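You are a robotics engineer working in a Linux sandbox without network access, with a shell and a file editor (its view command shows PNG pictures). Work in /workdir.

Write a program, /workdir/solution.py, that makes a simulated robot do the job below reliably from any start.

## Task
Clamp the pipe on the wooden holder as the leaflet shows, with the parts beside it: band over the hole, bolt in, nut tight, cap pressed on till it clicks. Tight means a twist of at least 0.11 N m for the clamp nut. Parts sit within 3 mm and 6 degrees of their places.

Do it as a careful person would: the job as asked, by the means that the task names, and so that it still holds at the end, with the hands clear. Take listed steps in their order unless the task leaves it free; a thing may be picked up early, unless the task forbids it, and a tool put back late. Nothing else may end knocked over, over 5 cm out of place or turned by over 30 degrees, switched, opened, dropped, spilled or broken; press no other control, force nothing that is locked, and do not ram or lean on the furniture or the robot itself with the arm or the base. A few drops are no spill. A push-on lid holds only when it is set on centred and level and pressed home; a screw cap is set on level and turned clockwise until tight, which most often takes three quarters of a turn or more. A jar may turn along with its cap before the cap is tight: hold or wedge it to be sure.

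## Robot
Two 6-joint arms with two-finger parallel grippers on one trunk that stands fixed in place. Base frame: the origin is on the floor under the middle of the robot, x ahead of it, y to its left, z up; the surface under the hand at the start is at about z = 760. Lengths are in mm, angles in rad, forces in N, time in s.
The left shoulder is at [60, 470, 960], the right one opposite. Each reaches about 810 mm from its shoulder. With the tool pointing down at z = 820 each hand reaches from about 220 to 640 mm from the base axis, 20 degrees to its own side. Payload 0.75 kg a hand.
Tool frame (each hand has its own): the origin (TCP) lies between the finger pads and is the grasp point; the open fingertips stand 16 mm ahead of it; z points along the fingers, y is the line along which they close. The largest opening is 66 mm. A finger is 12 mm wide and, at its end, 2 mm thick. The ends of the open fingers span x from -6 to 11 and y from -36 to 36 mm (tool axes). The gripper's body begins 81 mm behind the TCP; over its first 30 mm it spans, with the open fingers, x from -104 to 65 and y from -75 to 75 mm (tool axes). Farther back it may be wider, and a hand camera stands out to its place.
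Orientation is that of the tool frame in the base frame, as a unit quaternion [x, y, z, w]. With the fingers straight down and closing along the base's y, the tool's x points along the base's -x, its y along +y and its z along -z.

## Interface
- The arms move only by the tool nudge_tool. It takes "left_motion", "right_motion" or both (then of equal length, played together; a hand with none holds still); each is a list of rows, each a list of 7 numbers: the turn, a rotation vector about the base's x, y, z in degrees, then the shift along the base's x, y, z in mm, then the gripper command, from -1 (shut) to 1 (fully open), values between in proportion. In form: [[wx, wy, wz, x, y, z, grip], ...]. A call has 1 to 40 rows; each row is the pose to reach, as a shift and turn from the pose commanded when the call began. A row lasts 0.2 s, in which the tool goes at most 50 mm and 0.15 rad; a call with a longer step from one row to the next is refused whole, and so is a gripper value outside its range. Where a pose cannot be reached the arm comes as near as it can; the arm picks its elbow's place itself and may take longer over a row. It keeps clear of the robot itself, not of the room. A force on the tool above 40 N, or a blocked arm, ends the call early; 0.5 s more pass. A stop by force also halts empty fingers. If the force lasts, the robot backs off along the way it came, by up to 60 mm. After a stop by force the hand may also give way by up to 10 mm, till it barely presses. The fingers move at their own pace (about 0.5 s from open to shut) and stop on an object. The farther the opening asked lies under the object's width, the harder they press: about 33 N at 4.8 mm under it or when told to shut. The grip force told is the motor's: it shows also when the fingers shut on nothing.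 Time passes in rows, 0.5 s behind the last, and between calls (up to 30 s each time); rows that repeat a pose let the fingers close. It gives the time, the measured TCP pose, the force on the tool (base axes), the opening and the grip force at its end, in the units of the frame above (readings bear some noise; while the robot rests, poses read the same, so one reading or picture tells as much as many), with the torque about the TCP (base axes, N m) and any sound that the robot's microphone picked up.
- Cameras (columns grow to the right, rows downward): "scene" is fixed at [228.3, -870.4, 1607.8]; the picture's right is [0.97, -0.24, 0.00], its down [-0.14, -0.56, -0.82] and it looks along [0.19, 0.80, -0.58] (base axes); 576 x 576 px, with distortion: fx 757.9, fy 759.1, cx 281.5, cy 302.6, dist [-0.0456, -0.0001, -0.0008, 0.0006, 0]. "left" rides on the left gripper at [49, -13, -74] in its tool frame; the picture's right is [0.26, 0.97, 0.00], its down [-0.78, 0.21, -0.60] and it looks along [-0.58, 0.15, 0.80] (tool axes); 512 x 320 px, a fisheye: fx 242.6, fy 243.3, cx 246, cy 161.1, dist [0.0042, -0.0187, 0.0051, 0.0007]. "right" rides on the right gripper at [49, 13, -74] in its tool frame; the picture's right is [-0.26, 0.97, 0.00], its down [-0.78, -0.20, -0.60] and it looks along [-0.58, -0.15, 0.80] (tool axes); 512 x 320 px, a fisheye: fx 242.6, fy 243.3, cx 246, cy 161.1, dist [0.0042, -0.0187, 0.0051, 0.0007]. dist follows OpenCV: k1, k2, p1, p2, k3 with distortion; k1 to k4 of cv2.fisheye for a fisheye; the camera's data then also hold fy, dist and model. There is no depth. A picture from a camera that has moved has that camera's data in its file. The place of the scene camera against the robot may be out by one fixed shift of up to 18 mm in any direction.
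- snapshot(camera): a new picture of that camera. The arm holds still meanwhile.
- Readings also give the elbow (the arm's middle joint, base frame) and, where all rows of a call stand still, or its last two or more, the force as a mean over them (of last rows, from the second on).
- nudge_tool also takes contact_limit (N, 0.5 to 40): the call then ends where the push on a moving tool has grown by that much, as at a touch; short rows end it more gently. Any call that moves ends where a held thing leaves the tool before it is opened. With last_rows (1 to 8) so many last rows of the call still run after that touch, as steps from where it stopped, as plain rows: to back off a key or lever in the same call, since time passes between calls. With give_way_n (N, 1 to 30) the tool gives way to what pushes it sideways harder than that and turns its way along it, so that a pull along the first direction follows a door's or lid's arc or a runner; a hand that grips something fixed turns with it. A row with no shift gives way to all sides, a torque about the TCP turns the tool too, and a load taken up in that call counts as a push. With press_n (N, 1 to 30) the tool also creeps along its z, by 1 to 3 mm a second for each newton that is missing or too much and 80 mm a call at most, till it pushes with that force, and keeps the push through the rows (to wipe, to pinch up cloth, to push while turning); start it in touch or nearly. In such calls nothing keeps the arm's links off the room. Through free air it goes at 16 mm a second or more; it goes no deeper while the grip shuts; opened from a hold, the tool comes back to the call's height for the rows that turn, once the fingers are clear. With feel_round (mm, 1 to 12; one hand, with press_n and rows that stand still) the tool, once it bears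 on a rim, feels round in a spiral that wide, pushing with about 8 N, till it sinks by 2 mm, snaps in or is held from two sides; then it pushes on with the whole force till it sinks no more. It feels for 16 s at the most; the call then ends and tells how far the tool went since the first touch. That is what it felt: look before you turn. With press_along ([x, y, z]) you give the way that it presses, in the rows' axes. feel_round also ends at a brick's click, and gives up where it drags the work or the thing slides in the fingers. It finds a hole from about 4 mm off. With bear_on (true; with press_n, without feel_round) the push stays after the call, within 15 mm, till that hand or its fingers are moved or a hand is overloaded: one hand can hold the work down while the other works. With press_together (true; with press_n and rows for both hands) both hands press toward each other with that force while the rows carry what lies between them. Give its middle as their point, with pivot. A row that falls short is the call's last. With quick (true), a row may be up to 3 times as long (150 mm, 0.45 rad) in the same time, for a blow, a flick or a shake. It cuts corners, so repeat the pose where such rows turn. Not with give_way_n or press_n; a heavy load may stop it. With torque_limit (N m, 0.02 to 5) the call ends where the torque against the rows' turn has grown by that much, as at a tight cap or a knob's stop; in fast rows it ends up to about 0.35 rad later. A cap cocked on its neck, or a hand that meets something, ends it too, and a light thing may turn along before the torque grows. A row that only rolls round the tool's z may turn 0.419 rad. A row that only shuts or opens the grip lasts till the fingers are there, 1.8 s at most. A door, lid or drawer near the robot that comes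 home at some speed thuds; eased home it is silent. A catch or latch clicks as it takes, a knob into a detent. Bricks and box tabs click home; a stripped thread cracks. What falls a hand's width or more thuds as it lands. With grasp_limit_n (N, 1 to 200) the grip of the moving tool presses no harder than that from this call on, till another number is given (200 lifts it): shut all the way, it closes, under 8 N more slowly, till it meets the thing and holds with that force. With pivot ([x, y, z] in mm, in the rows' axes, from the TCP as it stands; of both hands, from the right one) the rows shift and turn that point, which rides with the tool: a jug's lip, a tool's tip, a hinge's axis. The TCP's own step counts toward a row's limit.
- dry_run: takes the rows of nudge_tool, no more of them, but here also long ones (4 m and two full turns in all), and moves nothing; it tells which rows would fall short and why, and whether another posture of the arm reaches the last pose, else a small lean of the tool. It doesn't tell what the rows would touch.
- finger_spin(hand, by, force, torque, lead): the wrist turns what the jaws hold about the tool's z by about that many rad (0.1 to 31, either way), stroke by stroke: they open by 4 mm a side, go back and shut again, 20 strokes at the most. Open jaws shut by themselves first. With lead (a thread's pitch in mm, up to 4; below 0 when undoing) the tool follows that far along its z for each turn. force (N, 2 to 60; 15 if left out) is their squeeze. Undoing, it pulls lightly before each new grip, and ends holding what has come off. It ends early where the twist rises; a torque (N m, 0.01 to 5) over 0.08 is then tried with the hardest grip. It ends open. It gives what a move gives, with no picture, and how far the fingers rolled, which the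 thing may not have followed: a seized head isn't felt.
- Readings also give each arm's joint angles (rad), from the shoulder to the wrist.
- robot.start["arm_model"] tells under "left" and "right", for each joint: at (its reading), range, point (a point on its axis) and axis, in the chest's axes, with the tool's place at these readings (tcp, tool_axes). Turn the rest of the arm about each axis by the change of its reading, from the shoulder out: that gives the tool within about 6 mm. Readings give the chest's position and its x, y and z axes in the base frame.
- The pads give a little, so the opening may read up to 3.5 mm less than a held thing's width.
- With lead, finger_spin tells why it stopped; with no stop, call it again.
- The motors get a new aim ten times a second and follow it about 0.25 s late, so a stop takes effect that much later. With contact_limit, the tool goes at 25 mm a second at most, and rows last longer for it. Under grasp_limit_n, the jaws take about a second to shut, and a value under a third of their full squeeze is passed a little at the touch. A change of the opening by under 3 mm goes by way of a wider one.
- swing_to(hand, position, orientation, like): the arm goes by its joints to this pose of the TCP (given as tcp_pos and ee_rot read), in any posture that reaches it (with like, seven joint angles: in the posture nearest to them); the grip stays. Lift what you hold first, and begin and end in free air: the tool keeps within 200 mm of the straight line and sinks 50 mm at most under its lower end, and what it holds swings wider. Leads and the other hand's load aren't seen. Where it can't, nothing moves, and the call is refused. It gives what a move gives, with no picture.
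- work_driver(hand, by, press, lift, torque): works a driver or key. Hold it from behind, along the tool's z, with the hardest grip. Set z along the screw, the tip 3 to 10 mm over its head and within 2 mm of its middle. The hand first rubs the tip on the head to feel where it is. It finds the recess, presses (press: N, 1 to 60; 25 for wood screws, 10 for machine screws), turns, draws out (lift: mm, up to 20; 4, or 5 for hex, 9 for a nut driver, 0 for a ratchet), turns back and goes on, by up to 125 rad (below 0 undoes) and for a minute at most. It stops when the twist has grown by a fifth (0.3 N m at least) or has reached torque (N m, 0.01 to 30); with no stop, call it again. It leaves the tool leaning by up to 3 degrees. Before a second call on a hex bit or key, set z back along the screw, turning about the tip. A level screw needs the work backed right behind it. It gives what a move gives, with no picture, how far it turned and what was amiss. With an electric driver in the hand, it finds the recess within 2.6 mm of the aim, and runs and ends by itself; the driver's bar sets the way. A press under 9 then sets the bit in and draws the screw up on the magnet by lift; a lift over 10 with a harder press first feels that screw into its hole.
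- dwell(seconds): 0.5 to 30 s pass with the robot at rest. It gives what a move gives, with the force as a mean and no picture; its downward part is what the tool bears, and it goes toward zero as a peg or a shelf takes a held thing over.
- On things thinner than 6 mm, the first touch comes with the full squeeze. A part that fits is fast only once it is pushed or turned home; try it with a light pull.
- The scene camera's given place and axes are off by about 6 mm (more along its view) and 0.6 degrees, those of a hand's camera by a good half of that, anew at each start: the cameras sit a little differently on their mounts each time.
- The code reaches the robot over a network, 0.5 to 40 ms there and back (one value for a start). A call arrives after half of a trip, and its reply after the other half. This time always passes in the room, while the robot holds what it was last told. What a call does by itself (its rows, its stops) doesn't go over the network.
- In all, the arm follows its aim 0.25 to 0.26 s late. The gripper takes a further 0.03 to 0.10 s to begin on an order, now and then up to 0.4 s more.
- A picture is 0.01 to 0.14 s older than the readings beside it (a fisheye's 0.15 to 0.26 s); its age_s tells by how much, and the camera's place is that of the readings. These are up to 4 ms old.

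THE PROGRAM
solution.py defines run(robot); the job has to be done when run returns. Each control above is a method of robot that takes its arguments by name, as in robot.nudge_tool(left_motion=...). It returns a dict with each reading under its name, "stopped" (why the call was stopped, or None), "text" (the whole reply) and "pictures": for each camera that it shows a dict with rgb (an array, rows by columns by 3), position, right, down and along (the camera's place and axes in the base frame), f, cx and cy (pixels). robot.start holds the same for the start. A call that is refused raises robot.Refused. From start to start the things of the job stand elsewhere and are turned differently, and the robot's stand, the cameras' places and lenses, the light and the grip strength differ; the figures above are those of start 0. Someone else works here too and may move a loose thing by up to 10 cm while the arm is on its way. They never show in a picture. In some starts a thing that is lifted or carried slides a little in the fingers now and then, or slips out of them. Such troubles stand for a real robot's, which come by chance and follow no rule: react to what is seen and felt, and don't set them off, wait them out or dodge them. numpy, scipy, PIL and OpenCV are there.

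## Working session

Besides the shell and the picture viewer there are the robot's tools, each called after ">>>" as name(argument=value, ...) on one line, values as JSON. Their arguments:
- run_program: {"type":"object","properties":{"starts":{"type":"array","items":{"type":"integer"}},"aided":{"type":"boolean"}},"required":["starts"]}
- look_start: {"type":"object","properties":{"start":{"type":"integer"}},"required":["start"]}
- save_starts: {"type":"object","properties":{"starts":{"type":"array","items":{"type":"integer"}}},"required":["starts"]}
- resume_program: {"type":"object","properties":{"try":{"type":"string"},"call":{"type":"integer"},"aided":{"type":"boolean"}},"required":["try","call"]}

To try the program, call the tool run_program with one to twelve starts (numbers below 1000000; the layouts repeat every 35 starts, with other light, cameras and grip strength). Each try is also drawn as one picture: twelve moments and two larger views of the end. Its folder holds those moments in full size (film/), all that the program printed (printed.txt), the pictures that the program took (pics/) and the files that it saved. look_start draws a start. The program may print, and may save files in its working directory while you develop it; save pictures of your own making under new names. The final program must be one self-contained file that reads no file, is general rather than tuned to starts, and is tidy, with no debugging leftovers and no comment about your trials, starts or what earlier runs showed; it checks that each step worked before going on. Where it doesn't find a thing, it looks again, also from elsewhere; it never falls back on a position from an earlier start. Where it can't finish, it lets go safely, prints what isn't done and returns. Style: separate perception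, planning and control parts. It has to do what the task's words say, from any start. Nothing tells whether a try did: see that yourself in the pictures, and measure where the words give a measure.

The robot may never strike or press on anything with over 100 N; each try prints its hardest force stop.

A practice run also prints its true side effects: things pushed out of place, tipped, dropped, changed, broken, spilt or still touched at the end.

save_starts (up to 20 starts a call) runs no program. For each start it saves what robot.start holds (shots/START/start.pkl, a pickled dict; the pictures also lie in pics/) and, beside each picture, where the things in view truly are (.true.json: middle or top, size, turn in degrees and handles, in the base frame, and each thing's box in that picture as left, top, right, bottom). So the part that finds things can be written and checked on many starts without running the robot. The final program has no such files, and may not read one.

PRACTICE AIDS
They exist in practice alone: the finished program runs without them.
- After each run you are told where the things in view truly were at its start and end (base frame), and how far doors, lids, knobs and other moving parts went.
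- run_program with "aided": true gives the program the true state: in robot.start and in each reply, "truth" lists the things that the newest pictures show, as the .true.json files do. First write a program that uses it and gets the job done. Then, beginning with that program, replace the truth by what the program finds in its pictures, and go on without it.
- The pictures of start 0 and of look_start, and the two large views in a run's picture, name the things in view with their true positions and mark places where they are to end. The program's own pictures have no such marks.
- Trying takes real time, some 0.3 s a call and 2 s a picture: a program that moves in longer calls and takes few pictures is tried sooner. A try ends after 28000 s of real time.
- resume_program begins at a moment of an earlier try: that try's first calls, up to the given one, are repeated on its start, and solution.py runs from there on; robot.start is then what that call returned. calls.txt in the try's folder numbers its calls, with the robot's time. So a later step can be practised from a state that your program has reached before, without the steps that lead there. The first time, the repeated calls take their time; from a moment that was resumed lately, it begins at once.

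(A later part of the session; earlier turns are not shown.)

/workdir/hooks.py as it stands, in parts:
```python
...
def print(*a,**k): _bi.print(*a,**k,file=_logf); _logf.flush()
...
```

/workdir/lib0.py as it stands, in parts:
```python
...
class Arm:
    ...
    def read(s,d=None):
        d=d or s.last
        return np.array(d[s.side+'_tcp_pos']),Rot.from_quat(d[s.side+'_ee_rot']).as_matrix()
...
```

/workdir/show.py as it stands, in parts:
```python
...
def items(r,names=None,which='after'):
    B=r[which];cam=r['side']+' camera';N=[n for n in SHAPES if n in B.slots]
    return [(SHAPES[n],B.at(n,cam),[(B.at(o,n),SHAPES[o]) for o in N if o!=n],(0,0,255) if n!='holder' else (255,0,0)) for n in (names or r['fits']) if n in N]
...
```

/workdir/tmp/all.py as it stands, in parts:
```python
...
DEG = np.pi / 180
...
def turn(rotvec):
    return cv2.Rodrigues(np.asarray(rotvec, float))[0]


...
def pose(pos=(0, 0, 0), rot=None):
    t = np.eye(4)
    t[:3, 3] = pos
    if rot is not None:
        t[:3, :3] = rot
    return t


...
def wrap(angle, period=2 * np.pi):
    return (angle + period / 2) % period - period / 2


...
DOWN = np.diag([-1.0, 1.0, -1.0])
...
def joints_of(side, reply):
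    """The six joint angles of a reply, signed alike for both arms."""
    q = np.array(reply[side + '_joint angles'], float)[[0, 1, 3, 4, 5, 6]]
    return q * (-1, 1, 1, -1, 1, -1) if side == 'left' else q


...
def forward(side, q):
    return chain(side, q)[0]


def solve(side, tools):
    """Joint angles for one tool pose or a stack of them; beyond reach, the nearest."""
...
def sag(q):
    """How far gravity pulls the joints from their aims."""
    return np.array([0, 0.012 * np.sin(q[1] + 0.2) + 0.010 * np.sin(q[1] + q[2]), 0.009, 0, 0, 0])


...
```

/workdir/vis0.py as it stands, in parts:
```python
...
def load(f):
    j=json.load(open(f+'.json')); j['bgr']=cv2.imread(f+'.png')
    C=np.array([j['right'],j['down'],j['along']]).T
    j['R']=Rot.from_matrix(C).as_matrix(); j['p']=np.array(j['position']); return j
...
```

View /workdir/runs/018_start33/film.png

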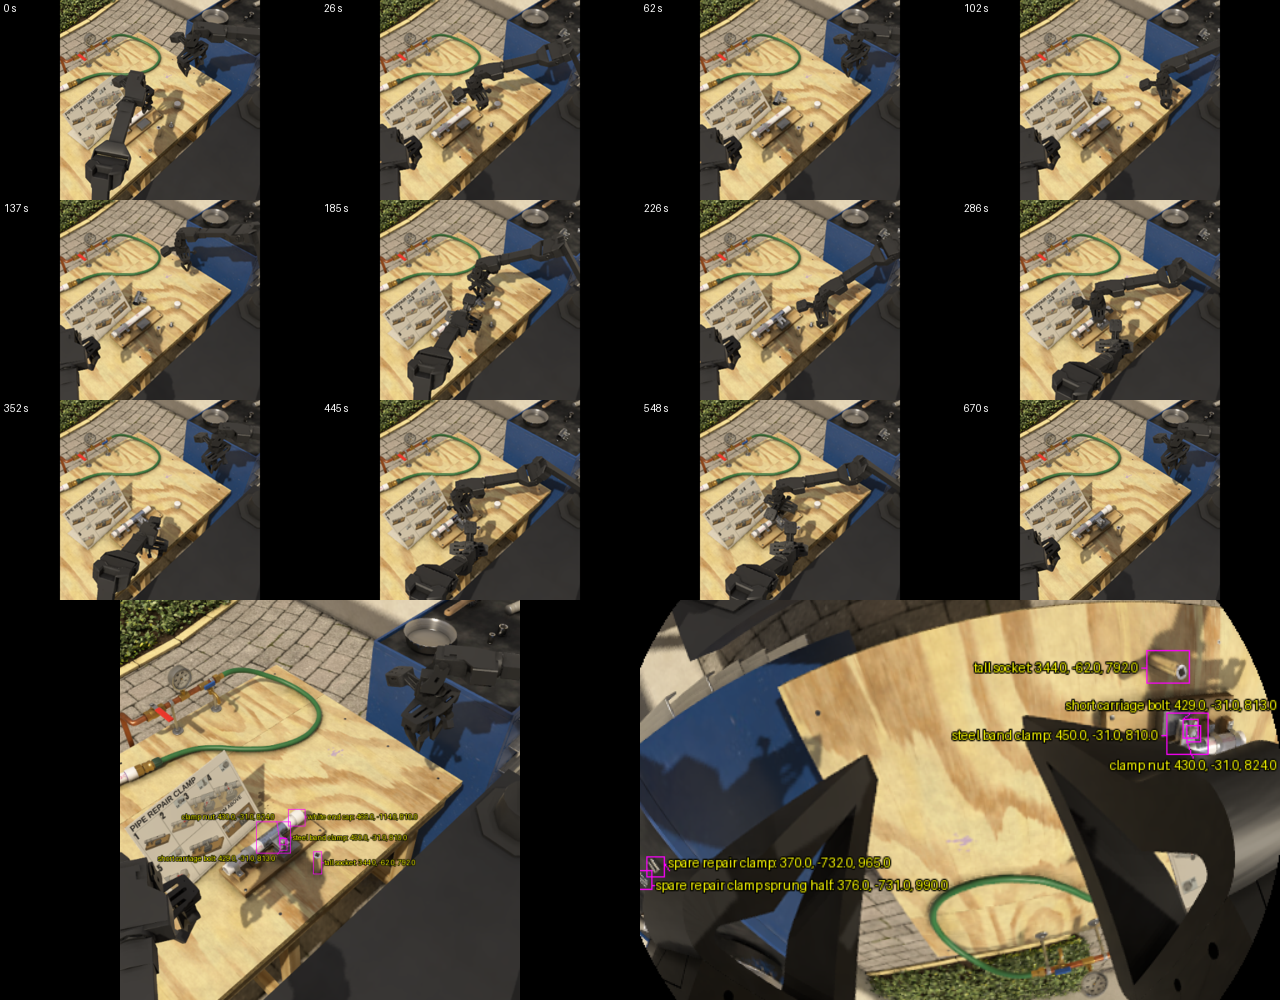

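```bash
cd /workdir; cat runs/018_start0/log.txt | cut -c1-170 | grep -v "^  #[0-9]* [lr] band ok" | sed -n 1,140p; ls -la --time-style=full-iso runs/018_start0 runs/018_start33 | head -40
```

```text
LAYOUT 0 [517.3, 109.7]
LOOK_ROUND  #0 t0
  #0 l holder ok 0.50 n378 d8.4/1 
  #3 l holder ok 0.54 n338 d8.4/1 
  #8 r holder ok 0.51 n467 d7.3/1 
  #8 r leaflet ok 0.47 n55 d1.0/0 (177.9 28.4 0.2) t0 y13 E(2.2 0.1 0.2) T t0 y13
SEARCH  #10 t44
  #15 l holder ok 0.50 n384 d2.8/0 
  #24 r holder NO 0.00 n0 d0.0/0 
  #33 find band 0.67 ('(140 -202 15)', 'T', '(123 -201 13)') n8
  #33 find cap 0.64 ('(-117 -171 0)', 'T', '(-118 -169 13)') n8
  #33 find socket 0.62 ('(-111 47 0)', 'T', '(-111 47 32)') n8
  #33 find bolt 0.55 ('(-158 -81 -0)', 'T', '(-158 -80 15)') n8
  #33 find nut 0.54 ('(-81 -94 -0)', 'T', '(-82 -93 4)') n8
FIT_BAND  #33 t128
INSPECT band #33 t128
  #36 plan band ('right', 22, '(-151 -270 15)')
PICK right band #36 t149
  #52 settle r False n4 q2 0.74 (1.4 0.3 -0.3)(0.9 -0.6 -0.1) F(6 2 -0)
  #53 line r (-1.2 1.0 0.9)(-0.3 -0.1 -0.1) F(-13 -7 2)
  #54 set_gap r 31.4 f 32.8
PUT_DOWN right #56 t187
  #62 line r (-0.2 0.5 2.6)(0.2 0.3 -0.2) F(-7 -6 12)
INSPECT band #65 t221
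  #68 plan band ('left', 38, False)
PICK left band #68 t231
  #85 line l (-1.5 -1.8 -0.5)(-0.2 -0.2 0.3) F(-8 15 1)
  #86 set_gap l 31.5 f 33.0
SLIP_ON  #88 t270
  #103 line l (-0.1 -1.3 0.2)(-0.3 0.0 -0.3) F(-14 10 -5)
  #106 line l (-0.5 -2.3 0.0)(-0.2 0.1 -0.3) F(10 -7 -6)
  #109 line l (-0.4 -1.2 0.6)(-0.3 0.4 -0.2) F(12 -7 -5)
FIT_BOLT  #116 t365
INSPECT bolt #116 t365
  #120 l bolt ok 0.49 n67 d1.5/0 (-156.5 -81.0 -0.0) t0 y-3 E(1.8 -1.3 -0.0) T t0 y-17
  #122 l bolt ok 0.50 n67 d0.6/0 (-156.2 -81.0 -0.1) t0 y-3 E(2.1 -1.2 -0.1) T t0 y-17
  #124 l bolt ok 0.47 n66 d0.9/0 (-156.4 -80.8 -0.1) t0 y-3 E(1.9 -1.1 -0.1) T t0 y-17
  #124 plan bolt ('left', 0, False)
PICK left bolt #124 t391
  #127 l bolt ok 0.40 n64 d1.0/0 (-156.7 -80.7 -0.1) t0 y-14 E(1.6 -0.9 -0.1) T t0 y-17
  #129 l bolt ok 0.39 n64 d0.6/0 (-156.8 -80.8 -0.1) t0 y-13 E(1.4 -1.0 -0.1) T t0 y-17
  #132 l bolt ok 0.37 n62 d0.5/0 (-156.7 -80.8 -0.1) t0 y-13 E(1.5 -1.0 -0.1) T t0 y-17
  #137 line l (0.8 0.7 1.2)(-0.1 0.2 -0.0) F(0 -0 2)
  #138 set_gap l 7.6 f 33.0
  #140 l bolt ok 0.52 n30 d2.5/3 (-155.1 -79.6 32.6) t3 y-13 E(1.6 -0.7 0.6) T t0 y-19 slip(1 2 0 -0 -3 0)
  #142 l bolt ok 0.48 n30 d0.4/0 (-49.4 -9.5 89.1) t1 y90 E(2.0 0.0 -0.9) T t3 y83 slip(1 2 0 -0 -3 0)
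SQUARE_NECK  #142 t425
  #145 r bolt ok 0.31 n66 d0.2/0 (-51.8 -6.9 68.6) t2 y61 E(1.7 -0.7 -0.5) T t2 y55 slip(1 2 0 0 -3 0)
  #147 r bolt ok 0.35 n52 d0.4/0 (-48.2 -8.8 81.5) t1 y118 E(2.1 -0.3 -0.5) T t3 y111 slip(1 2 0 0 -2 0)
  #149 r bolt ok 0.34 n57 d0.6/0 (-48.4 -10.2 88.5) t0 y90 E(1.9 -0.4 -0.5) T t3 y83 slip(1 2 1 0 -3 0)
NECK error of table views 7.1
  cost 0.9706994646973168
SHOVE_BAND  #150 t470
  #152 l bolt ok 0.47 n31 d0.2/1 (-41.2 28.6 45.9) t0 y90 E(1.0 0.4 -1.1) T t3 y91 slip(1 2 1 0 -2 -7)
  #153 r bolt ok 0.50 n52 d0.3/0 (-41.2 28.6 46.2) t1 y90 E(2.0 0.4 -0.8) T t3 y91 slip(1 2 1 -0 -2 -7)
  #158 settle l True n5 q2 1.23 (0.4 0.9 1.6)(-0.5 -0.4 0.1) F(-5 4 0)
  MOVED band [500.0, 109.0, 808.0] -> [500.0, 70.0, 808.0] -90.0 5 at #159
  #160 l bolt ok 0.50 n25 d0.1/0 (-38.9 -15.4 44.4) t0 y90 E(1.3 -0.7 -0.6) T t3 y90 slip(1 2 1 -0 -3 -7)
  #161 r bolt ok 0.45 n48 d0.2/1 (-39.0 -15.2 44.4) t1 y90 E(1.1 -0.5 -0.6) T t3 y90 slip(1 2 1 -1 -3 -7)
HOOK_BAND  #161 t494
  #167 l holder NO 0.34 n16 d0.0/0 
  #167 l bolt ok 0.55 n29 d0.2/0 (-60.3 -40.1 29.6) t1 y90 E(1.8 -0.3 -0.4) T t3 y90 slip(1 2 1 -0 -2 -7)
  #168 r bolt ok 0.47 n56 d0.2/0 (-60.1 -40.2 29.7) t1 y90 E(1.9 -0.5 -1.3) T t3 y90 slip(1 2 2 -1 -2 -7)
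  #174 l bolt NO 0.52 n19 d0.0/0 (-50.2 -39.2 31.2) t0 y90 E(1.1 -0.6 -0.8) T t3 y90 slip(1 2 2 -1 -2 -7)
  #175 r bolt ok 0.46 n54 d0.2/0 (-50.0 -39.3 31.3) t0 y90 E(1.2 -0.6 -0.7) T t3 y90 slip(1 1 2 -1 -2 -7)
  #177 l bolt NO 0.52 n17 d0.0/0 (-47.7 -39.2 42.2) t0 y90 E(1.7 0.5 -0.8) T t3 y90 slip(1 1 2 -1 -2 -7)
  #178 r bolt ok 0.35 n52 d0.3/1 (-47.7 -39.1 41.9) t1 y90 E(1.5 0.5 -1.1) T t3 y90 slip(1 1 1 -1 -2 -7)
  #180 l bolt NO 0.47 n17 d0.0/0 (-45.0 -41.2 48.3) t1 y90 E(1.1 0.5 -0.7) T t3 y90 slip(1 1 1 -1 -2 -7)
  #181 r bolt ok 0.26 n53 d0.1/0 (-44.9 -41.2 48.3) t1 y90 E(1.1 0.4 -0.7) T t3 y90 slip(1 1 1 -1 -2 -7)
  #184 l bolt NO 0.37 n12 d0.0/0 (-41.6 -37.3 42.3) t0 y90 E(1.7 -0.7 -0.7) T t2 y90 slip(1 1 2 -1 -2 -7)
  #185 r bolt ok 0.35 n48 d0.1/1 (-41.6 -37.3 42.4) t1 y90 E(1.6 -0.8 -0.6) T t2 y90 slip(1 2 2 -2 -3 -7)
CARRY_BAND  #185 t541
  MOVED band [500.0, 72.0, 812.0] -> [500.0, 104.0, 812.0] -90.0 9 at #186
  #187 l bolt NO 0.33 n16 d0.0/0 (-44.8 -5.6 42.9) t0 y90 E(1.5 -0.8 -0.1) T t3 y90 slip(1 2 2 -2 -3 -7)
  #188 r bolt ok 0.40 n54 d0.2/0 (-44.7 -5.7 43.0) t0 y90 E(1.6 -0.9 0.0) T t3 y90 slip(1 2 2 -2 -3 -7)
  #190 l bolt NO 0.22 n14 d0.0/0 (-40.8 -0.4 43.1) t0 y90 E(1.5 -1.6 0.1) T t3 y90 slip(1 1 2 -2 -3 -7)
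  #191 r bolt ok 0.40 n49 d0.1/0 (-40.9 -0.3 43.2) t0 y90 E(1.4 -1.6 0.2) T t3 y90 slip(1 1 2 -2 -3 -7)
  #193 l bolt NO 0.28 n6 d0.0/0 (-34.1 -1.2 41.5) t0 y90 E(1.2 -1.4 -0.5) T t3 y90 slip(1 1 2 -2 -3 -7)
  #194 r bolt ok 0.32 n47 d0.1/0 (-34.1 -1.0 41.5) t0 y90 E(1.2 -1.3 -0.5) T t3 y90 slip(1 2 2 -2 -3 -7)
  #195 line l (-1.9 -0.4 0.7)(0.0 0.4 -0.4) F(-15 10 2)
  #196 l bolt NO 0.42 n6 d0.0/0 (-33.3 -0.2 37.7) t0 y90 E(1.1 -1.5 -0.3) T t3 y89 slip(1 2 2 -2 -3 -7)
  #197 r bolt NO 0.22 n49 d0.0/0 (-33.3 -0.2 37.7) t0 y90 E(1.1 -1.5 -0.3) T t3 y89 slip(1 2 2 -2 -3 -7)
  #201 l bolt ok 0.27 n37 d0.5/0 (-34.0 0.7 38.0) t0 y90 E(1.3 0.4 -0.0) T t0 y90
  #202 r bolt NO 0.21 n48 d0.0/0 (-34.1 0.6 38.5) t0 y90 E(1.3 0.3 0.5) T t0 y90
FIT_NUT  #202 t571
INSPECT nut #202 t571
  #206 l nut ok 0.48 n68 d0.6/1 (-80.6 -93.3 -0.0) t0 y-10 E(1.7 -0.6 0.1) T t0 y173
  #208 l nut ok 0.53 n68 d0.2/3 (-80.7 -93.3 -0.0) t0 y-0 E(1.6 -0.6 0.1) T t0 y173
  #208 plan nut ('left', 1, False)
PICK left nut #208 t587
  #211 l nut ok 0.53 n68 d0.3/2 (-80.8 -93.3 -0.0) t0 y-2 E(1.5 -0.6 0.1) T t0 y173
  #213 l nut ok 0.47 n68 d0.5/0 (-80.8 -93.3 -0.0) t0 y-2 E(1.5 -0.6 0.1) T t0 y173
  #220 l nut ok 0.50 n68 d0.8/0 (-80.6 -93.3 -0.0) t0 y-2 E(1.7 -0.6 0.1) T t0 y173
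  #225 settle l False n4 q2 0.81 (-2.1 0.3 -2.4)(0.1 0.2 0.0) F(5 -5 4)
  #226 line l (-2.1 0.3 -1.0)(0.2 0.3 0.0) F(-8 10 4)
  #227 set_gap l 13.3 f 33.0
  #229 l nut ok 0.37 n38 d0.2/1 (-81.4 -90.7 28.9) t1 y-3 E(1.9 -0.1 0.1) T t1 y174 slip(0 -0 -0 -0 -0 -1)
START_NUT  #229 t615
  #231 l nut NO 0.23 n38 d0.0/0 (-35.2 0.2 97.9) t1 y-15 E(2.1 -0.0 0.0) T t0 y162 slip(0 0 -0 -0 -0 -1)
  #234 l bolt ok 0.31 n41 d0.5/0 (-34.3 0.9 38.5) t1 y90 E(1.2 0.7 0.5) T t0 y90
  #234 l nut NO 0.22 n38 d0.0/0 (-36.2 0.8 95.3) t0 y-15 E(2.1 -0.5 -0.6) T t0 y162 slip(0 -0 -0 -0 -0 -1)
  #235 r bolt NO 0.20 n49 d0.0/0 (-34.2 0.9 38.5) t1 y90 E(1.2 0.7 0.5) T t0 y90
  #235 r nut ok 0.53 n35 d0.3/1 (-36.3 0.9 95.6) t0 y-15 E(2.0 -0.5 -0.3) T t0 y162 slip(0 -0 0 1 -0 -1)
  #240 l bolt NO 0.18 n27 d0.0/0 (-34.3 1.0 38.5) t1 y90 E(6.2 -0.2 0.5) T t0 y83
  #240 l nut ok 0.25 n38 d0.1/0 (-34.0 1.3 75.2) t1 y-15 E(1.3 -0.0 -0.6) T t1 y163 slip(0 0 0 1 -0 -1)
  #241 r bolt NO 0.14 n49 d0.0/0 (-34.3 1.0 38.5) t1 y90 E(6.2 -0.2 0.5) T t0 y83
  #241 r nut ok 0.45 n34 d1.0/1 (-34.5 1.3 76.1) t1 y-16 E(0.8 -0.0 0.3) T t1 y163 slip(-0 -0 1 0 -1 -2)
  #249 settle l False n8 q2 1.06 (-0.1 0.9 -1.8)(0.9 -0.6 -0.0) F(5 -4 -2)
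  #250 line l (1.4 -0.8 4.2)(-0.2 -0.3 -0.2) F(-3 2 2)
  #251 l nut ok 0.31 n38 d0.1/1 (-32.7 -0.0 68.0) t0 y-15 E(1.6 -0.3 0.2) T t1 y163 slip(-0 -0 1 1 -0 -2)
  #252 r nut NO 0.24 n29 d0.0/0 (-32.6 0.0 68.0) t0 y-15 E(1.7 -0.3 0.2) T t1 y163 slip(-0 -0 1 1 -0 -2)
  #253 roll -127 True q5 -2.702 lag 4 M -0.10 gap 13.3 tip(-32.5 5.3 68.0) F(-9 8 2)
  #254 roll 277 True q5 2.124 lag 4 M 0.11 gap 13.3 tip(-33.4 1.1 68.5) F(-7 5 3)
  #255 l nut NO 0.24 n38 d0.0/0 (-34.6 1.2 68.6) t4 y-164 E(2.4 -0.1 0.8) T t6 y14 slip(-0 -0 1 1 -0 -2)
  #256 r nut ok 0.28 n56 d0.5/1 (-34.7 1.3 69.1) t4 y-164 E(2.4 0.0 1.2) T t6 y14 slip(-0 -0 2 1 -1 -2)
  #259 l nut NO 0.10 n60 d0.0/0 (-34.0 0.9 78.2) t1 y-164 E(-3.7 -18.3 37.3) T t90 y34
  #260 r nut ok 0.27 n68 d0.8/2 (-34.1 0.9 77.4) t1 y-166 E(-3.8 -18.3 36.5) T t90 y34
TIGHTEN  #260 t724
  #261 roll -240 True q5 -2.066 lag 1 M -0.09 gap 22.6 tip(-30.1 3.4 71.0) F(-5 6 -1)
  #266 settle l False n5 q2 0.96 (0.9 -0.1 1.6)(-0.0 -0.4 -0.1) F(9 -8 -2)
  #267 set_gap l 0.0 f 14.7
nut: the fingers did not find the nut
RECOVER  #267 t739
  #270 set_gap r 66.0 f 0.0
FIT_NUT  #273 t765
Traceback (most recent call last):
  File "solution.py", line 2418, in run
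    try: _run0(_Robot(robot))
         ~~~~~^^^^^^^^^^^^^^^
  File "solution.py", line 2322, in run
    Job(robot).run()
    ~~~~~~~~~~~~~~^^
  File "solution.py", line 2310, in run
    step()
    ~~~~^^
  File "solution.py", line 2398, in g
    n=_D['calls'];r=f(self,*a,**kw);t=show and show(self,r,_D['calls']-n,*a,**kw)
                    ~^^^^^^^^^^^^^^
  File "solution.py", line 2231, in fit_nut
    Spanner(self.work).tighten()
runs/018_start0:
total 53488
drwxr-xr-x  4 agent agent     4096 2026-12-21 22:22:39.085641586 +0000 .
drwxr-xr-x 57 agent agent     4096 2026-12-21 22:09:21.581641586 +0000 ..
-rw-r--r--  1 agent agent   476374 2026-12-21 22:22:07.413641586 +0000 calls.pkl
-rw-r--r--  1 agent agent     5964 1970-01-01 00:00:00.000000000 +0000 calls.txt
drwxr-xr-x  2 agent agent     4096 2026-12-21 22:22:38.885641586 +0000 film
-rw-r--r--  1 agent agent  1335146 1970-01-01 00:00:00.000000000 +0000 film.png
-rw-r--r--  1 agent agent    14450 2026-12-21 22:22:07.389641586 +0000 log.txt
drwxr-xr-x  2 agent agent    12288 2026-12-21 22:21:26.255243499 +0000 pics
-rw-r--r--  1 agent agent 52781548 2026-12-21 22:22:09.065641586 +0000 pics.pkl
-rw-r--r--  1 agent agent      975 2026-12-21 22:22:09.069641586 +0000 printed.txt
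-rw-r--r--  1 agent agent   114915 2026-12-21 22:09:21.588848148 +0000 solution.py

runs/018_start33:
total 74496
drwxr-xr-x  4 agent agent     4096 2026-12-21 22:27:55.885641586 +0000 .
drwxr-xr-x 57 agent agent     4096 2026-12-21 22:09:21.581641586 +0000 ..
-rw-r--r--  1 agent agent   660248 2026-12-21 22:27:21.390733722 +0000 calls.pkl
-rw-r--r--  1 agent agent     8372 1970-01-01 00:00:00.000000000 +0000 calls.txt
drwxr-xr-x  2 agent agent     4096 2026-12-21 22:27:55.797641586 +0000 film
-rw-r--r--  1 agent agent  1280850 1970-01-01 00:00:00.000000000 +0000 film.png
-rw-r--r--  1 agent agent    21087 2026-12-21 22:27:21.385641586 +0000 log.txt
drwxr-xr-x  2 agent agent    12288 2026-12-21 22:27:07.474253353 +0000 pics
-rw-r--r--  1 agent agent 74153931 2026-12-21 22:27:21.509641586 +0000 pics.pkl
-rw-r--r--  1 agent agent        0 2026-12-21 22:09:22.049039829 +0000 printed.txt
-rw-r--r--  1 agent agent   114915 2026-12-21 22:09:21.345980067 +0000 solution.py
```

```bash
cd /workdir; cat dev.py | head -60; cat show.py; cat > tmp/c1.py <<'E'
import sys,pickle
exec(open('/workdir/dev.py').read())
np.set_printoptions(precision=3,suppress=True,linewidth=200)
run,a,b=sys.argv[1],int(sys.argv[2]),int(sys.argv[3])
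L=pickle.load(open(f'/workdir/runs/{run}/calls.pkl','rb'))
for i in range(a,b+1):
    k,kw,rep=L[i][:3]
    if k=='snapshot': print(i,'snap',kw);continue
    side='left' if 'left_motion' in kw else 'right'
    m=np.array(kw[side+'_motion'])
    print(i,side[0],len(m),'last',m[-1].round(1),{a:b for a,b in kw.items() if 'motion' not in a},'\n     q',joints_of(side,rep),'tcp',rep[side+'_tcp_pos'],'F',rep[side+'_contact_force'],'M',rep[side+'_moment'],'gap',rep[side+'_finger_gap'],'t',rep['time_s'])
E
./py tmp/c1.py 018_start0 140 151;  ./py tmp/c1.py 018_start0 230 254
```

```text
import glob,json,pickle,os,time
_src=''.join(open(f).read() for f in sorted(glob.glob('/workdir/src/[a-z]_*.py')))
exec(compile(_src,'/workdir/tmp/all.py','exec'))
open('/workdir/tmp/all.py','w').write(_src)
np.set_printoptions(precision=2,suppress=True,linewidth=200)
def loadpic(f):
    j=json.load(open(f+'.json')); j['rgb']=cv2.imread(f+'.png')[...,::-1].copy(); return j
def draw(pic,items,sc=3,crop=None,size=None,label='',rot=True):
    """items: (solids, at, others[, colour])"""
    im=cv2.resize(pic.rgb[...,::-1].copy(),None,fx=sc,fy=sc,interpolation=cv2.INTER_CUBIC);allp=[]
    for it in items:
        e=Edges(it[0],inverse(it[1])[:3,3],it[2]);px=pic.project(apply(it[1],e.points));ok=pic.shows(px);allp.append(px)
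        for p,o in zip(px,ok):
            cv2.circle(im,tuple(int(v) for v in ((p+.5)*sc-.5)*16),int(16*1.0),(it[3] if len(it)>3 else (0,0,255)) if o else (120,120,0),-1,cv2.LINE_AA,4)
    if crop is not None:
        c=np.vstack(allp[:1]).mean(0) if crop is True else crop
        im=cv2.getRectSubPix(im,(int(size[0]),int(size[1])),tuple(float(v) for v in np.round((np.array(c)+.5)*sc)+.5))
    if rot: im=im[::-1,::-1].copy()
    cv2.putText(im,label,(3,14),0,0.5,(0,0,0),3);cv2.putText(im,label,(3,14),0,0.5,(0,255,255),1)
    return im
def sheet(ims,cols,out='/workdir/tmp/a.png'):
    ims=list(ims)
    while len(ims)%cols: ims.append(ims[0]*0)
    cv2.imwrite(out,np.vstack([np.hstack(ims[i:i+cols]) for i in range(0,len(ims),cols)]))
def calibrate_geometry(make,g,free,data,iters=4,verbose=True):
    """data: list of dict(pic,at,prior,cov,others,args); make(g,*args)->solids"""
    for it in range(iters):
        H=np.eye(len(free))*0.3;b=np.zeros(len(free));sup=[]
        for d in data:
            args=d.get('args',());S=make(g,*args);oth=d.get('others',())
            f=refine(d['pic'],S,d['at'],d['prior'],d['cov'],oth);d['at']=f.at;d['fit']=f;sup.append(f.support)
            eye=inverse(f.at)[:3,3];e=Edges(S,eye,oth);e.keep(d['pic'].shows(d['pic'].project(apply(f.at,e.points))))
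            px,n,mo=linearise(d['pic'],e,f.at);rate=np.einsum('ni,nij->nj',n,mo)
            off,st=edge_candidates(d['pic'],e,px,n,5);bel=st/(1+(off/(2.5 if it<iters-2 else 1.3))**2)**2;k=bel.argmax(1);i=np.arange(len(k));w=bel[i,k]*e.weights;r=off[i,k]
            J=[]
            for name in free:
                g2=dict(g);g2[name]+=0.002;S2=make(g2,*args)
                P=np.vstack([x[0] for s in S2 if s.weight for x in s.edges(eye)]);P0=np.vstack([x[0] for s in S if s.weight for x in s.edges(eye)])
                if len(P)!=len(P0): J.append(np.zeros(len(px)));continue
                idx=np.abs(e.points[:,None]-P0[None]).sum(2).argmin(1) if name==free[0] or 'idx' not in d else d['idx'];d['idx']=idx
                J.append(np.einsum('ni,ni->n',d['pic'].project(apply(f.at,P[idx]))-px,n)/0.002)
            d.pop('idx',None)
            J=np.array(J).T;Wp=np.linalg.inv(d['cov']);away=twist_of(inverse(d['prior'])@f.at)
            A=rate.T@(rate*w[:,None])+Wp;B=rate.T@(J*w[:,None]);a=rate.T@(w*r)-Wp@away
            H+=J.T@(J*w[:,None])-B.T@np.linalg.solve(A,B);b+=J.T@(w*r)-B.T@np.linalg.solve(A,a)
        s=np.linalg.solve(H,b)
        for n_,v in zip(free,s): g[n_]+=float(v)
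        if verbose: print(it,'sup %.3f'%np.mean(sup),'step %.2f'%np.abs(s).max())
    print(' '.join('%s=%.2f(%.2f)'%(n_,g[n_],v) for n_,v in zip(free,np.sqrt(np.diag(np.linalg.inv(H))))))
    return g
def nominal_mount(side):
    sg=1 if side=='left' else -1
    al=np.array([-0.577,0.153*sg,0.8023]);rt=np.array([0.256*sg,0.9667,0])
    return pose([48.4,-13*sg,-73.6],Rotation.from_matrix(np.array([rt,np.cross(al,rt),al]).T).as_matrix())
def handpic(f,gap=66.1,mount=None):
    side='left' if 'left' in os.path.basename(f) else 'right'
    pic=Picture(loadpic(f))
    if mount is None:
        M=nominal_mount(side);mount=inverse(locate(pic,finger_edges(gap),inverse(M),carried(M,spread(2.8,0.3))).at);pic._maps={}
    mask_fingers(pic,mount,gap);pic.mount=mount;pic.side=side
"""python3 show.py rundir [first last | n1,n2] [scale] [zoom name]"""
from dev import *
import sys
def loadrun(d):
    R=pickle.load(open(d+'/pics.pkl','rb'))
    for r in R:
        for k in('before','after'):
            b=Belief();b.__dict__.update(r[k]);r[k]=b
    return R
def recpic(r):
    p=Picture(r['data']);p.camera=r['side']+' camera';mask_fingers(p,r['before'].at(p.camera,r['side']),r['gap']);return p
def items(r,names=None,which='after'):
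    B=r[which];cam=r['side']+' camera';N=[n for n in SHAPES if n in B.slots]
    return [(SHAPES[n],B.at(n,cam),[(B.at(o,n),SHAPES[o]) for o in N if o!=n],(0,0,255) if n!='holder' else (255,0,0)) for n in (names or r['fits']) if n in N]
if __name__=='__main__':
    R=loadrun(sys.argv[1]);sel=sys.argv[2];zoom=sys.argv[3] if len(sys.argv)>3 else None
    if '-' in sel: a,b=map(int,sel.split('-'));R=[r for r in R if a<=r['no']<=b]
    else: R=[r for r in R if r['no'] in list(map(int,sel.split(',')))]
    ims=[];raw=os.environ.get('RAW');sc=float(os.environ.get('SC',3 if zoom else 1))
    for r in R:
        p=recpic(r);it=[] if raw else items(r)
        if zoom:
            c=p.project(apply(r['after'].at(zoom.split(':')[0],p.camera),eval(zoom.split(':')[1]) if ':' in zoom else [0,0,0]))
            ims.append(draw(p,it,sc,c,(400,320),'%d %s'%(r['no'],r['side'])))
        else: ims.append(draw(p,it,sc,label='%d %s'%(r['no'],r['side'])))
    sheet(ims,min(len(ims),int(os.environ.get('COLS',4 if zoom else 3))))
140 snap {'camera': 'left'}
141 l 22 last [ -0.8   7.  102.5 101.8  80.4  36.7  -1. ] {} 
     q [-0.712  0.737  1.012 -0.056  1.368 -2.286] tcp [466.0, 105.5, 889.3] F [0.6, -0.5, 1.9] M [0.12, 0.06, 0.0] gap 7.7 t 294.3
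142 snap {'camera': 'left'}
143 r 28 last [  13.1  -44.6   69.2  110.4  326.7 -171.     1. ] {} 
     q [ 0.934  0.494  1.735 -0.023  0.182 -0.293] tcp [396.5, -15.7, 863.7] F [-3.8, -6.6, 2.4] M [0.01, -0.03, 0.03] gap 66.0 t 303.2
144 l 8 last [  0.6  -0.5 -28.2   2.4   0.1 -16.1  -1. ] {} 
     q [-0.71   0.789  0.988 -0.056  1.384 -1.792] tcp [466.0, 106.5, 868.7] F [-8.7, 5.0, 0.5] M [0.04, 0.01, 0.07] gap 7.7 t 305.4
145 snap {'camera': 'right'}
146 l 14 last [-1.6 -0.1 56.5 -5.7 -3.9 23.6 -1. ] {} 
     q [-0.724  0.735  1.045 -0.026  1.33  -2.798] tcp [464.9, 104.9, 881.4] F [8.4, -7.6, -2.8] M [-0.11, -0.08, -0.1] gap 7.7 t 309.0
147 snap {'camera': 'right'}
148 l 8 last [ -0.3  -0.3 -27.9   6.6   2.   -3.7  -1. ] {} 
     q [-0.71   0.735  1.023 -0.059  1.353 -2.292] tcp [466.8, 104.7, 888.0] F [-8.5, 5.9, -0.1] M [-0.01, -0.04, 0.08] gap 7.7 t 311.4
149 snap {'camera': 'right'}
150 r 16 last [ -4.3   8.5   4.8   0.  -43.3 -18.1   1. ] {} 
     q [ 0.833  0.468  1.768  0.496  0.36  -0.89 ] tcp [394.5, -52.8, 851.8] F [0.3, 1.0, 3.5] M [-0.07, 0.14, -0.02] gap 66.0 t 317.0
151 l 14 last [  0.9   0.5   7.4   5.1  40.4 -48.7  -1. ] {} 
     q [-0.651  0.702  1.23  -0.052  1.173 -2.351] tcp [473.7, 143.2, 845.6] F [1.1, -1.9, 1.1] M [0.1, 0.08, 0.07] gap 7.7 t 320.4
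230 l 14 last [  1.1   0.7 -11.4  44.3  98.5  45.6  -1. ] {} 
     q [-0.71   0.737  1.056  0.005  1.292 -0.485] tcp [477.2, 112.3, 876.3] F [0.4, 0.0, 2.3] M [0.04, 0.08, 0.0] gap 13.3 t 407.4
231 snap {'camera': 'left'}
232 r 40 last [  25.7  -41.8   72.8  127.6  296.7 -175.9    1. ] {} 
     q [ 0.764  0.515  1.765  1.114  0.36  -1.525] tcp [411.9, -44.5, 850.6] F [-3.8, -4.0, 3.2] M [-0.03, 0.13, 0.04] gap 66.0 t 420.2
233 r 3 last [-0.6 -1.6  0.3  2.8  1.9 -7.5  1. ] {} 
     q [ 0.771  0.536  1.761  1.15   0.333 -1.58 ] tcp [414.1, -42.0, 843.4] F [-4.7, -5.5, 2.2] M [0.03, 0.05, -0.09] gap 66.0 t 421.4
234 snap {'camera': 'left'}
235 snap {'camera': 'right'}
236 l 6 last [  0.7   1.4   0.3   0.7   1.8 -33.   -1. ] {} 
     q [-0.712  0.794  1.056  0.005  1.269 -0.487] tcp [476.2, 112.2, 845.8] F [-9.7, 6.4, 6.7] M [0.11, 0.11, 0.07] gap 13.3 t 424.2
237 l 1 last [-0.6 -1.9  0.6  3.1 -0.3 17.7 -1. ] {} 
     q [-0.712  0.794  1.056  0.012  1.264 -0.494] tcp [478.0, 112.4, 845.9] F [6.7, -6.3, -1.1] M [0.04, 0.11, -0.1] gap 13.3 t 424.9
238 l 1 last [-0.  -0.4 -0.1 -0.3  0.5  6.9 -1. ] {} 
     q [-0.712  0.782  1.058  0.014  1.264 -0.496] tcp [478.8, 112.8, 851.6] F [9.1, -7.4, -3.1] M [-0.09, -0.03, -0.1] gap 13.3 t 425.6
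239 l 1 last [-0.1 -0.2 -0.6  0.5 -0.7  2.7 -1. ] {} 
     q [-0.712  0.777  1.061  0.017  1.262 -0.496] tcp [479.0, 112.8, 853.8] F [8.0, -7.4, -1.4] M [-0.07, 0.01, 0.05] gap 13.3 t 426.4
240 snap {'camera': 'left'}
241 snap {'camera': 'right'}
242 l 1 last [  0.6   0.8   1.   -0.3  -0.  -15.1  -1. ] {} 
     q [-0.712  0.777  1.061  0.021  1.253 -0.508] tcp [480.9, 112.3, 853.9] F [-0.6, 1.1, 2.9] M [0.02, 0.07, -0.1] gap 13.3 t 428.1
243 l 1 last [ 0.1  0.7 -0.4 -1.9 -0.5 -4.7 -1. ] {} 
     q [-0.712  0.787  1.061  0.014  1.262 -0.508] tcp [478.0, 113.3, 847.3] F [-7.5, 5.3, -0.7] M [-0.03, -0.13, 0.09] gap 13.3 t 428.9
244 l 1 last [-0.9 -1.6 -0.3  4.  -1.9 12.6 -1. ] {} 
     q [-0.712  0.789  1.059  0.019  1.257 -0.504] tcp [479.7, 113.3, 847.5] F [-2.8, 1.8, -3.8] M [-0.09, -0.05, 0.08] gap 13.3 t 429.6
245 l 1 last [-0.5  0.1  0.5 -0.4 -1.5  1.6 -1. ] {} 
     q [-0.712  0.789  1.056  0.016  1.257 -0.504] tcp [479.9, 112.2, 848.3] F [-0.4, 0.2, -2.6] M [0.09, 0.01, 0.03] gap 13.3 t 430.3
246 l 1 last [ 0.4  0.5  0.2 -1.5  1.4 -3.5 -1. ] {} 
     q [-0.712  0.789  1.058  0.016  1.251 -0.506] tcp [480.5, 111.6, 848.3] F [7.1, -6.5, -2.2] M [-0.04, -0.05, -0.09] gap 13.3 t 431.0
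247 l 1 last [ 0.5  0.5 -0.1 -1.8  1.8 -2.2 -1. ] {} 
     q [-0.71   0.789  1.059  0.009  1.26  -0.506] tcp [478.0, 112.0, 847.9] F [3.5, -4.1, -1.3] M [-0.03, -0.11, 0.06] gap 13.3 t 431.8
248 l 1 last [ 0.4 -0.5 -0.4  1.8  1.3 -1.3 -1. ] {} 
     q [-0.71   0.789  1.061  0.019  1.258 -0.506] tcp [479.0, 113.7, 847.2] F [4.1, -4.6, -0.1] M [0.0, 0.09, 0.03] gap 13.3 t 432.6
249 l 1 last [-0.9 -0.5 -0.1  1.1 -2.7  6.8 -1. ] {} 
     q [-0.71   0.787  1.063  0.021  1.253 -0.506] tcp [479.5, 113.6, 846.8] F [4.8, -3.5, -2.5] M [-0.05, -0.11, 0.03] gap 13.3 t 433.3
250 l 7 last [ -0.1   1.5   0.2   0.2   2.6 -17.3  -1. ] {} 
     q [-0.705  0.791  1.063  0.002  1.241 -0.492] tcp [481.0, 112.0, 846.0] F [-2.9, 2.3, 2.1] M [0.09, 0.07, 0.07] gap 13.3 t 435.3
251 snap {'camera': 'left'}
252 snap {'camera': 'right'}
253 l 17 last [ -4.9   4.3 126.3   0.    0.    0.   -1. ] {} 
     q [-0.703  0.806  1.033  0.016  1.283 -2.702] tcp [482.2, 115.8, 845.7] F [-9.3, 8.0, 2.4] M [-0.02, -0.06, -0.1] gap 13.3 t 440.4
254 l 36 last [-3.2  2.8 83.4  0.   0.  -0.  -1. ] {'torque_limit': 0.25} 
     q [-0.698  0.815  1.014 -0.014  1.293  2.124] tcp [481.7, 111.9, 846.3] F [-6.8, 5.1, 3.0] M [-0.12, -0.04, 0.11] gap 13.3 t 449.1
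```

```bash
cd /workdir; cat > tmp/c2.py <<'E'
import sys,pickle
exec(open('/workdir/dev.py').read())
np.set_printoptions(precision=1,suppress=True,linewidth=200)
run,side,a,b=sys.argv[1],sys.argv[2],int(sys.argv[3]),int(sys.argv[4])
L=pickle.load(open(f'/workdir/runs/{run}/calls.pkl','rb'))
q=joints_of(side,L[0][2]);C=pose(forward(side,q-sag(q))[:3,3],DOWN)
for i in range(1,b+1):
    k,kw,rep=L[i][:3]
    if side+'_motion' not in kw: continue
    m=np.array(kw[side+'_motion'])[-1];C=pose(C[:3,3]+m[3:6],turn(m[:3]*DEG)@C[:3,:3])
    q=joints_of(side,rep)
    if rep['stopped']: C=forward(side,q)
    aim=solve(side,C)
    if i>=a: print(i,len(kw[side+'_motion']),'aim',aim*1000,'aim-q',wrap(aim-q)*1000,rep['stopped'] or '')
E
./py tmp/c2.py 018_start33 right 222 290; python3 -c "
import json;j=json.load(open('/workdir/start0/pics/000_scene.true.json'));print(j)" | cut -c1-1500
```

```text
223 1 aim [ 847.   868.7  822.1   19.6 1425.4  830.5] aim-q [  1.  -40.3   7.1  -1.4  -9.6  -0.5] 
224 1 aim [ 846.9  870.7  819.2   13.3 1423.9  838. ] aim-q [  0.9 -37.3  -2.8  -7.7  -4.1   7. ] 
225 1 aim [ 846.7  860.   815.    11.  1422.8  841. ] aim-q [  0.7 -39.   -9.    1.   -1.2  -2. ] 
226 1 aim [ 846.7  885.1  814.9   23.4 1423.1  823.3] aim-q [  0.7 -16.9  -4.1   0.4  -4.9  -3.7] 
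227 1 aim [ 846.7  888.5  817.9   14.5 1424.2  837.5] aim-q [  0.7 -19.5   5.9  -1.5  -3.8   3.5] 
228 1 aim [ 846.6  884.1  820.8   20.8 1432.   830.9] aim-q [  0.6 -24.9   7.8  -0.2 -10.   -0.1] 
229 1 aim [ 846.7  881.9  822.8   13.4 1422.4  841.9] aim-q [  0.7 -27.1   9.8  -7.6 -10.6   5.9] 
230 1 aim [ 846.8  880.5  824.2    9.5 1424.6  830.7] aim-q [  0.8 -28.5   7.2  -2.5  -6.4  -5.3] 
231 7 aim [ 838.3  895.4  833.3   29.7 1408.6  822.5] aim-q [ -4.7 -15.6   7.3   5.7 -10.4  -1.5] 
234 20 aim [  837.2   908.4   808.6    33.   1432.2 -1796.7] aim-q [ -5.8  -6.6 -15.4   2.    6.2 -18.7] 
235 34 aim [ 840.4  904.5  815.8   23.7 1425.3 2701.7] aim-q [ -4.6  -6.5 -15.2  -2.3   3.3  13.7] 
238 2 aim [ 847.5  889.6  813.8   19.7 1433.4 2690.8] aim-q [  2.5 -25.4 -10.2  -6.3   4.4  -2.2] 
239 2 aim [ 847.5  889.6  813.8   19.7 1433.4 2690.8] aim-q [  2.5 -25.4 -13.2  -4.3  11.4  -2.2] 
242 39 aim [  845.9   894.4   804.7    24.3  1442.  -2547.3] aim-q [  0.9 -18.6 -17.3   1.3   6.   -6.3] 
243 1 aim [  846.2   895.7   784.4    17.2  1448.2 -2543.5] aim-q [  1.2 -19.3 -27.6  -5.8   5.2  -0.5] 
244 1 aim [  846.3   910.3   787.5    14.9  1438.5 -2536.2] aim-q [  1.3  -7.7 -20.5  -4.1   9.5   6.8] 
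245 1 aim [  846.4   905.9   790.6    20.5  1448.1 -2534.3] aim-q [  1.4 -16.1 -14.4   1.5   8.1   3.7] 
246 6 aim [  846.4   905.9   790.6    20.5  1448.1 -2534.3] aim-q [  1.4 -16.1 -14.4   1.5   6.1   3.7] 
247 39 aim [ 846.8  904.   794.1   19.3 1444.8 2702.2] aim-q [ -1.2 -18.  -13.9  -3.7   2.8  11.2] 
248 2 aim [ 850.1  893.3  803.6   21.1 1445.  2690.2] aim-q [  2.1 -28.7  -4.4  -1.9  -4.   -4.8] 
249 2 aim [ 850.1  893.3  803.6   21.1 1445.  2690.2] aim-q [  2.1 -28.7  -4.4  -1.9  -2.   -4.8] 
252 39 aim [  849.7   895.2   800.1    22.2  1448.3 -2546.3] aim-q [  1.7 -24.8 -11.9   1.2   1.3  -7.3] 
253 1 aim [  836.9   894.5   801.7    35.5  1438.4 -2554.3] aim-q [ -6.1 -25.5 -10.3   4.5   3.4  -2.3] 
254 1 aim [  838.9   894.2   802.9    27.6  1436.  -2539.8] aim-q [ -2.1 -25.8 -10.1  -3.4   5.   10.2] 
255 6 aim [  838.9   894.2   802.9    27.6  1436.  -2539.8] aim-q [ -2.1 -25.8 -17.1  -2.4  10.    6.2] 
256 39 aim [ 839.   892.2  806.6   27.2 1432.5 2696.3] aim-q [ -2.  -25.8 -15.4  -5.8   1.5  12.3] 
257 2 aim [ 840.2  889.9  818.4   31.3 1433.2 2689.3] aim-q [ -0.8 -28.1 -10.6   0.3   7.2  -0.7] 
258 2 aim [ 840.2  889.9  818.4   31.3 1433.2 2689.3] aim-q [ -0.8 -28.1  -8.6   1.3   0.2  -0.7] 
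261 39 aim [  840.    891.8   814.8    31.6  1436.7 -2546.8] aim-q [ -1.  -24.2 -12.2   1.6   0.7  -5.8] 
262 1 aim [  840.1   890.9   816.8    31.9  1421.5 -2540.9] aim-q [ -0.9 -25.1 -12.2  -1.1   4.5   2.1] 
263 1 aim [  840.1   890.5   813.6    28.2  1417.1 -2534.9] aim-q [ -0.9 -25.5 -15.4  -2.8   0.1   3.1] 
264 6 aim [  840.1   890.5   813.6    28.2  1417.1 -2534.9] aim-q [ -0.9 -25.5 -15.4   0.2   3.1   3.1] 
265 39 aim [ 834.3  897.1  801.3   45.  1428.8 2693.2] aim-q [ -5.7 -27.9 -13.7  -4.    6.8   9.2] 
266 2 aim [ 833.   905.9  781.3   62.5 1435.9 2674.7] aim-q [ -3.  -19.1 -23.7   1.5   2.9   0.7] 
267 2 aim [ 833.   905.9  781.3   62.5 1435.9 2674.7] aim-q [ -3.  -19.1 -26.7   1.5   7.9   0.7] 
270 39 aim [  838.7   898.7   794.4    45.8  1423.4 -2553.7] aim-q [ -7.3 -26.3  -4.6   1.8   1.4  -7.7] 
271 1 aim [  842.6   898.1   803.9    11.9  1425.5 -2540.2] aim-q [ -2.4 -24.9  -1.1  -9.1   4.5   4.8] 
272 1 aim [  843.3   897.5   817.8    10.7  1426.7 -2538.3] aim-q [ -2.7 -22.5  -1.2  -1.3   2.7   2.7] 
273 1 aim [  844.    921.4   813.6    21.3  1424.6 -2544.4] aim-q [-2.  -7.6 -8.4  4.3  7.6 -3.4] 
274 1 aim [  844.4   895.6   810.4    22.5  1428.8 -2546.8] aim-q [ -1.6 -33.4   0.4  -0.5  -6.2  -1.8] 
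275 1 aim [  844.6   900.3   813.     14.4  1422.8 -2535.5] aim-q [ -1.4 -28.7   8.    0.4 -13.2   0.5] 
276 6 aim [  844.6   900.3   813.     14.4  1422.8 -2535.5] aim-q [ -1.4 -28.7   5.    2.4   1.8   0.5] 
277 39 aim [ 848.5  896.6  820.     3.1 1416.2 2706.2] aim-q [ -4.5 -14.4 -13.    0.1  -2.8   8.2] 
278 2 aim [ 856.1  887.5  853.9   -5.6 1400.9 2699.7] aim-q [  1.1 -21.5   7.9  -2.6  -0.1  -2.3] 
279 2 aim [ 856.1  887.5  853.9   -5.6 1400.9 2699.7] aim-q [  1.1 -23.5   7.9  -2.6  -2.1  -2.3] 
282 39 aim [  852.2   891.1   847.1     5.7  1407.5 -2542.2] aim-q [ -0.8 -10.9 -14.9   0.7   2.5  -6.2] 
283 2 aim [  835.1   886.3   871.9    35.7  1369.4 -2560.5] aim-q [ -5.9 -17.7  -4.1   5.7  -5.6  -3.5] 
284 1 aim [  837.1   885.3   845.7    35.2  1376.2 -2547.4] aim-q [ -2.9 -18.7 -28.3   0.2   4.2   5.6] 
285 1 aim [  837.9   884.9   833.7    28.7  1386.6 -2551.1] aim-q [ -2.1 -19.1 -30.3  -6.3  11.6   1.9] 
286 6 aim [  837.9   884.9   833.7    28.7  1386.6 -2551.1] aim-q [ -2.1 -19.1 -25.3  -2.3   2.6   1.9] 
287 39 aim [  840.   908.   833.    26.  1400. -1389.] aim-q [ 0. -0.  0.  0.  0.  0.] stopped in row 10 (right hand): the held thing left the tool; the commanded pose is now the measured one
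288 3 aim [  840.   908.   833.    26.  1400. -1389.] aim-q [ 0. -0.  0.  0.  4.  2.] 
289 1 aim [  839.6   908.    833.     27.1  1400.  -1354.7] aim-q [-0.4 -0.   0.   1.1  4.   3.3] 
290 1 aim [  839.3   907.9   833.2    28.1  1399.9 -1320.3] aim-q [-0.7 -0.1 -2.8  4.1  1.9  4.7] Traceback (most recent call last):
  File "<string>", line 2, in <module>
    import json;j=json.load(open('/workdir/start0/pics/000_scene.true.json'));print(j)
                            ~~~~^^^^^^^^^^^^^^^^^^^^^^^^^^^^^^^^^^^^^^^^^^^^
FileNotFoundError: [Errno 2] No such file or directory: '/workdir/start0/pics/000_scene.true.json'
```

```bash
cd /workdir; ls start0/pics shots/0/pics; cat shots/0/pics/000_left.true.json | python3 -c "
import json,sys;j=json.load(sys.stdin);print(j.keys());[print(t) for t in j['things']]" | cut -c1-400; RAW=1 SC=4 COLS=4 ./py show.py runs/018_start33 190,191,215,216,221,222,236,237,240,241,280,281 "band:(-33,0,8)"
```

```text
shots/0/pics:
000_left.json
000_left.png
000_left.true.json
000_right.json
000_right.png
000_right.true.json
000_scene.json
000_scene.png
000_scene.true.json

start0/pics:
000_left.json
000_left.png
000_right.json
000_right.png
000_scene.json
000_scene.png
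dict_keys(['time_s', 'things'])
{'name': 'steel band clamp', 'centre': [640.0, -91.0, 773.0], 'size': [76.0, 64.0, 32.0], 'yaw': -96.0, 'tilt': 11, 'foot_top_z': [752.0, 795.0]}
{'name': 'short carriage bolt', 'centre': [359.0, 30.0, 775.0], 'size': [20.0, 20.0, 30.0], 'yaw': -17.0, 'tilt': 0, 'foot_top_z': [760.0, 790.0], 'box': [152, 36, 166, 49]}
{'name': 'clamp nut', 'centre': [435.0, 17.0, 764.0], 'size': [14.0, 16.0, 8.0], 'yaw': 83.0, 'tilt': 0, 'foot_top_z': [760.0, 768.0], 'box': [145, 77, 154, 87]}
{'name': 'white end cap', 'centre': [399.0, -59.0, 773.0], 'size': [33.0, 33.0, 27.0], 'yaw': -124.0, 'tilt': 0, 'foot_top_z': [760.0, 787.0], 'box': [99, 49, 124, 73]}
{'name': 'tall socket', 'centre': [406.0, 157.0, 792.0], 'size': [19.0, 19.0, 64.0], 'yaw': -107.0, 'tilt': 0, 'foot_top_z': [760.0, 823.0], 'box': [218, 74, 231, 97]}
```

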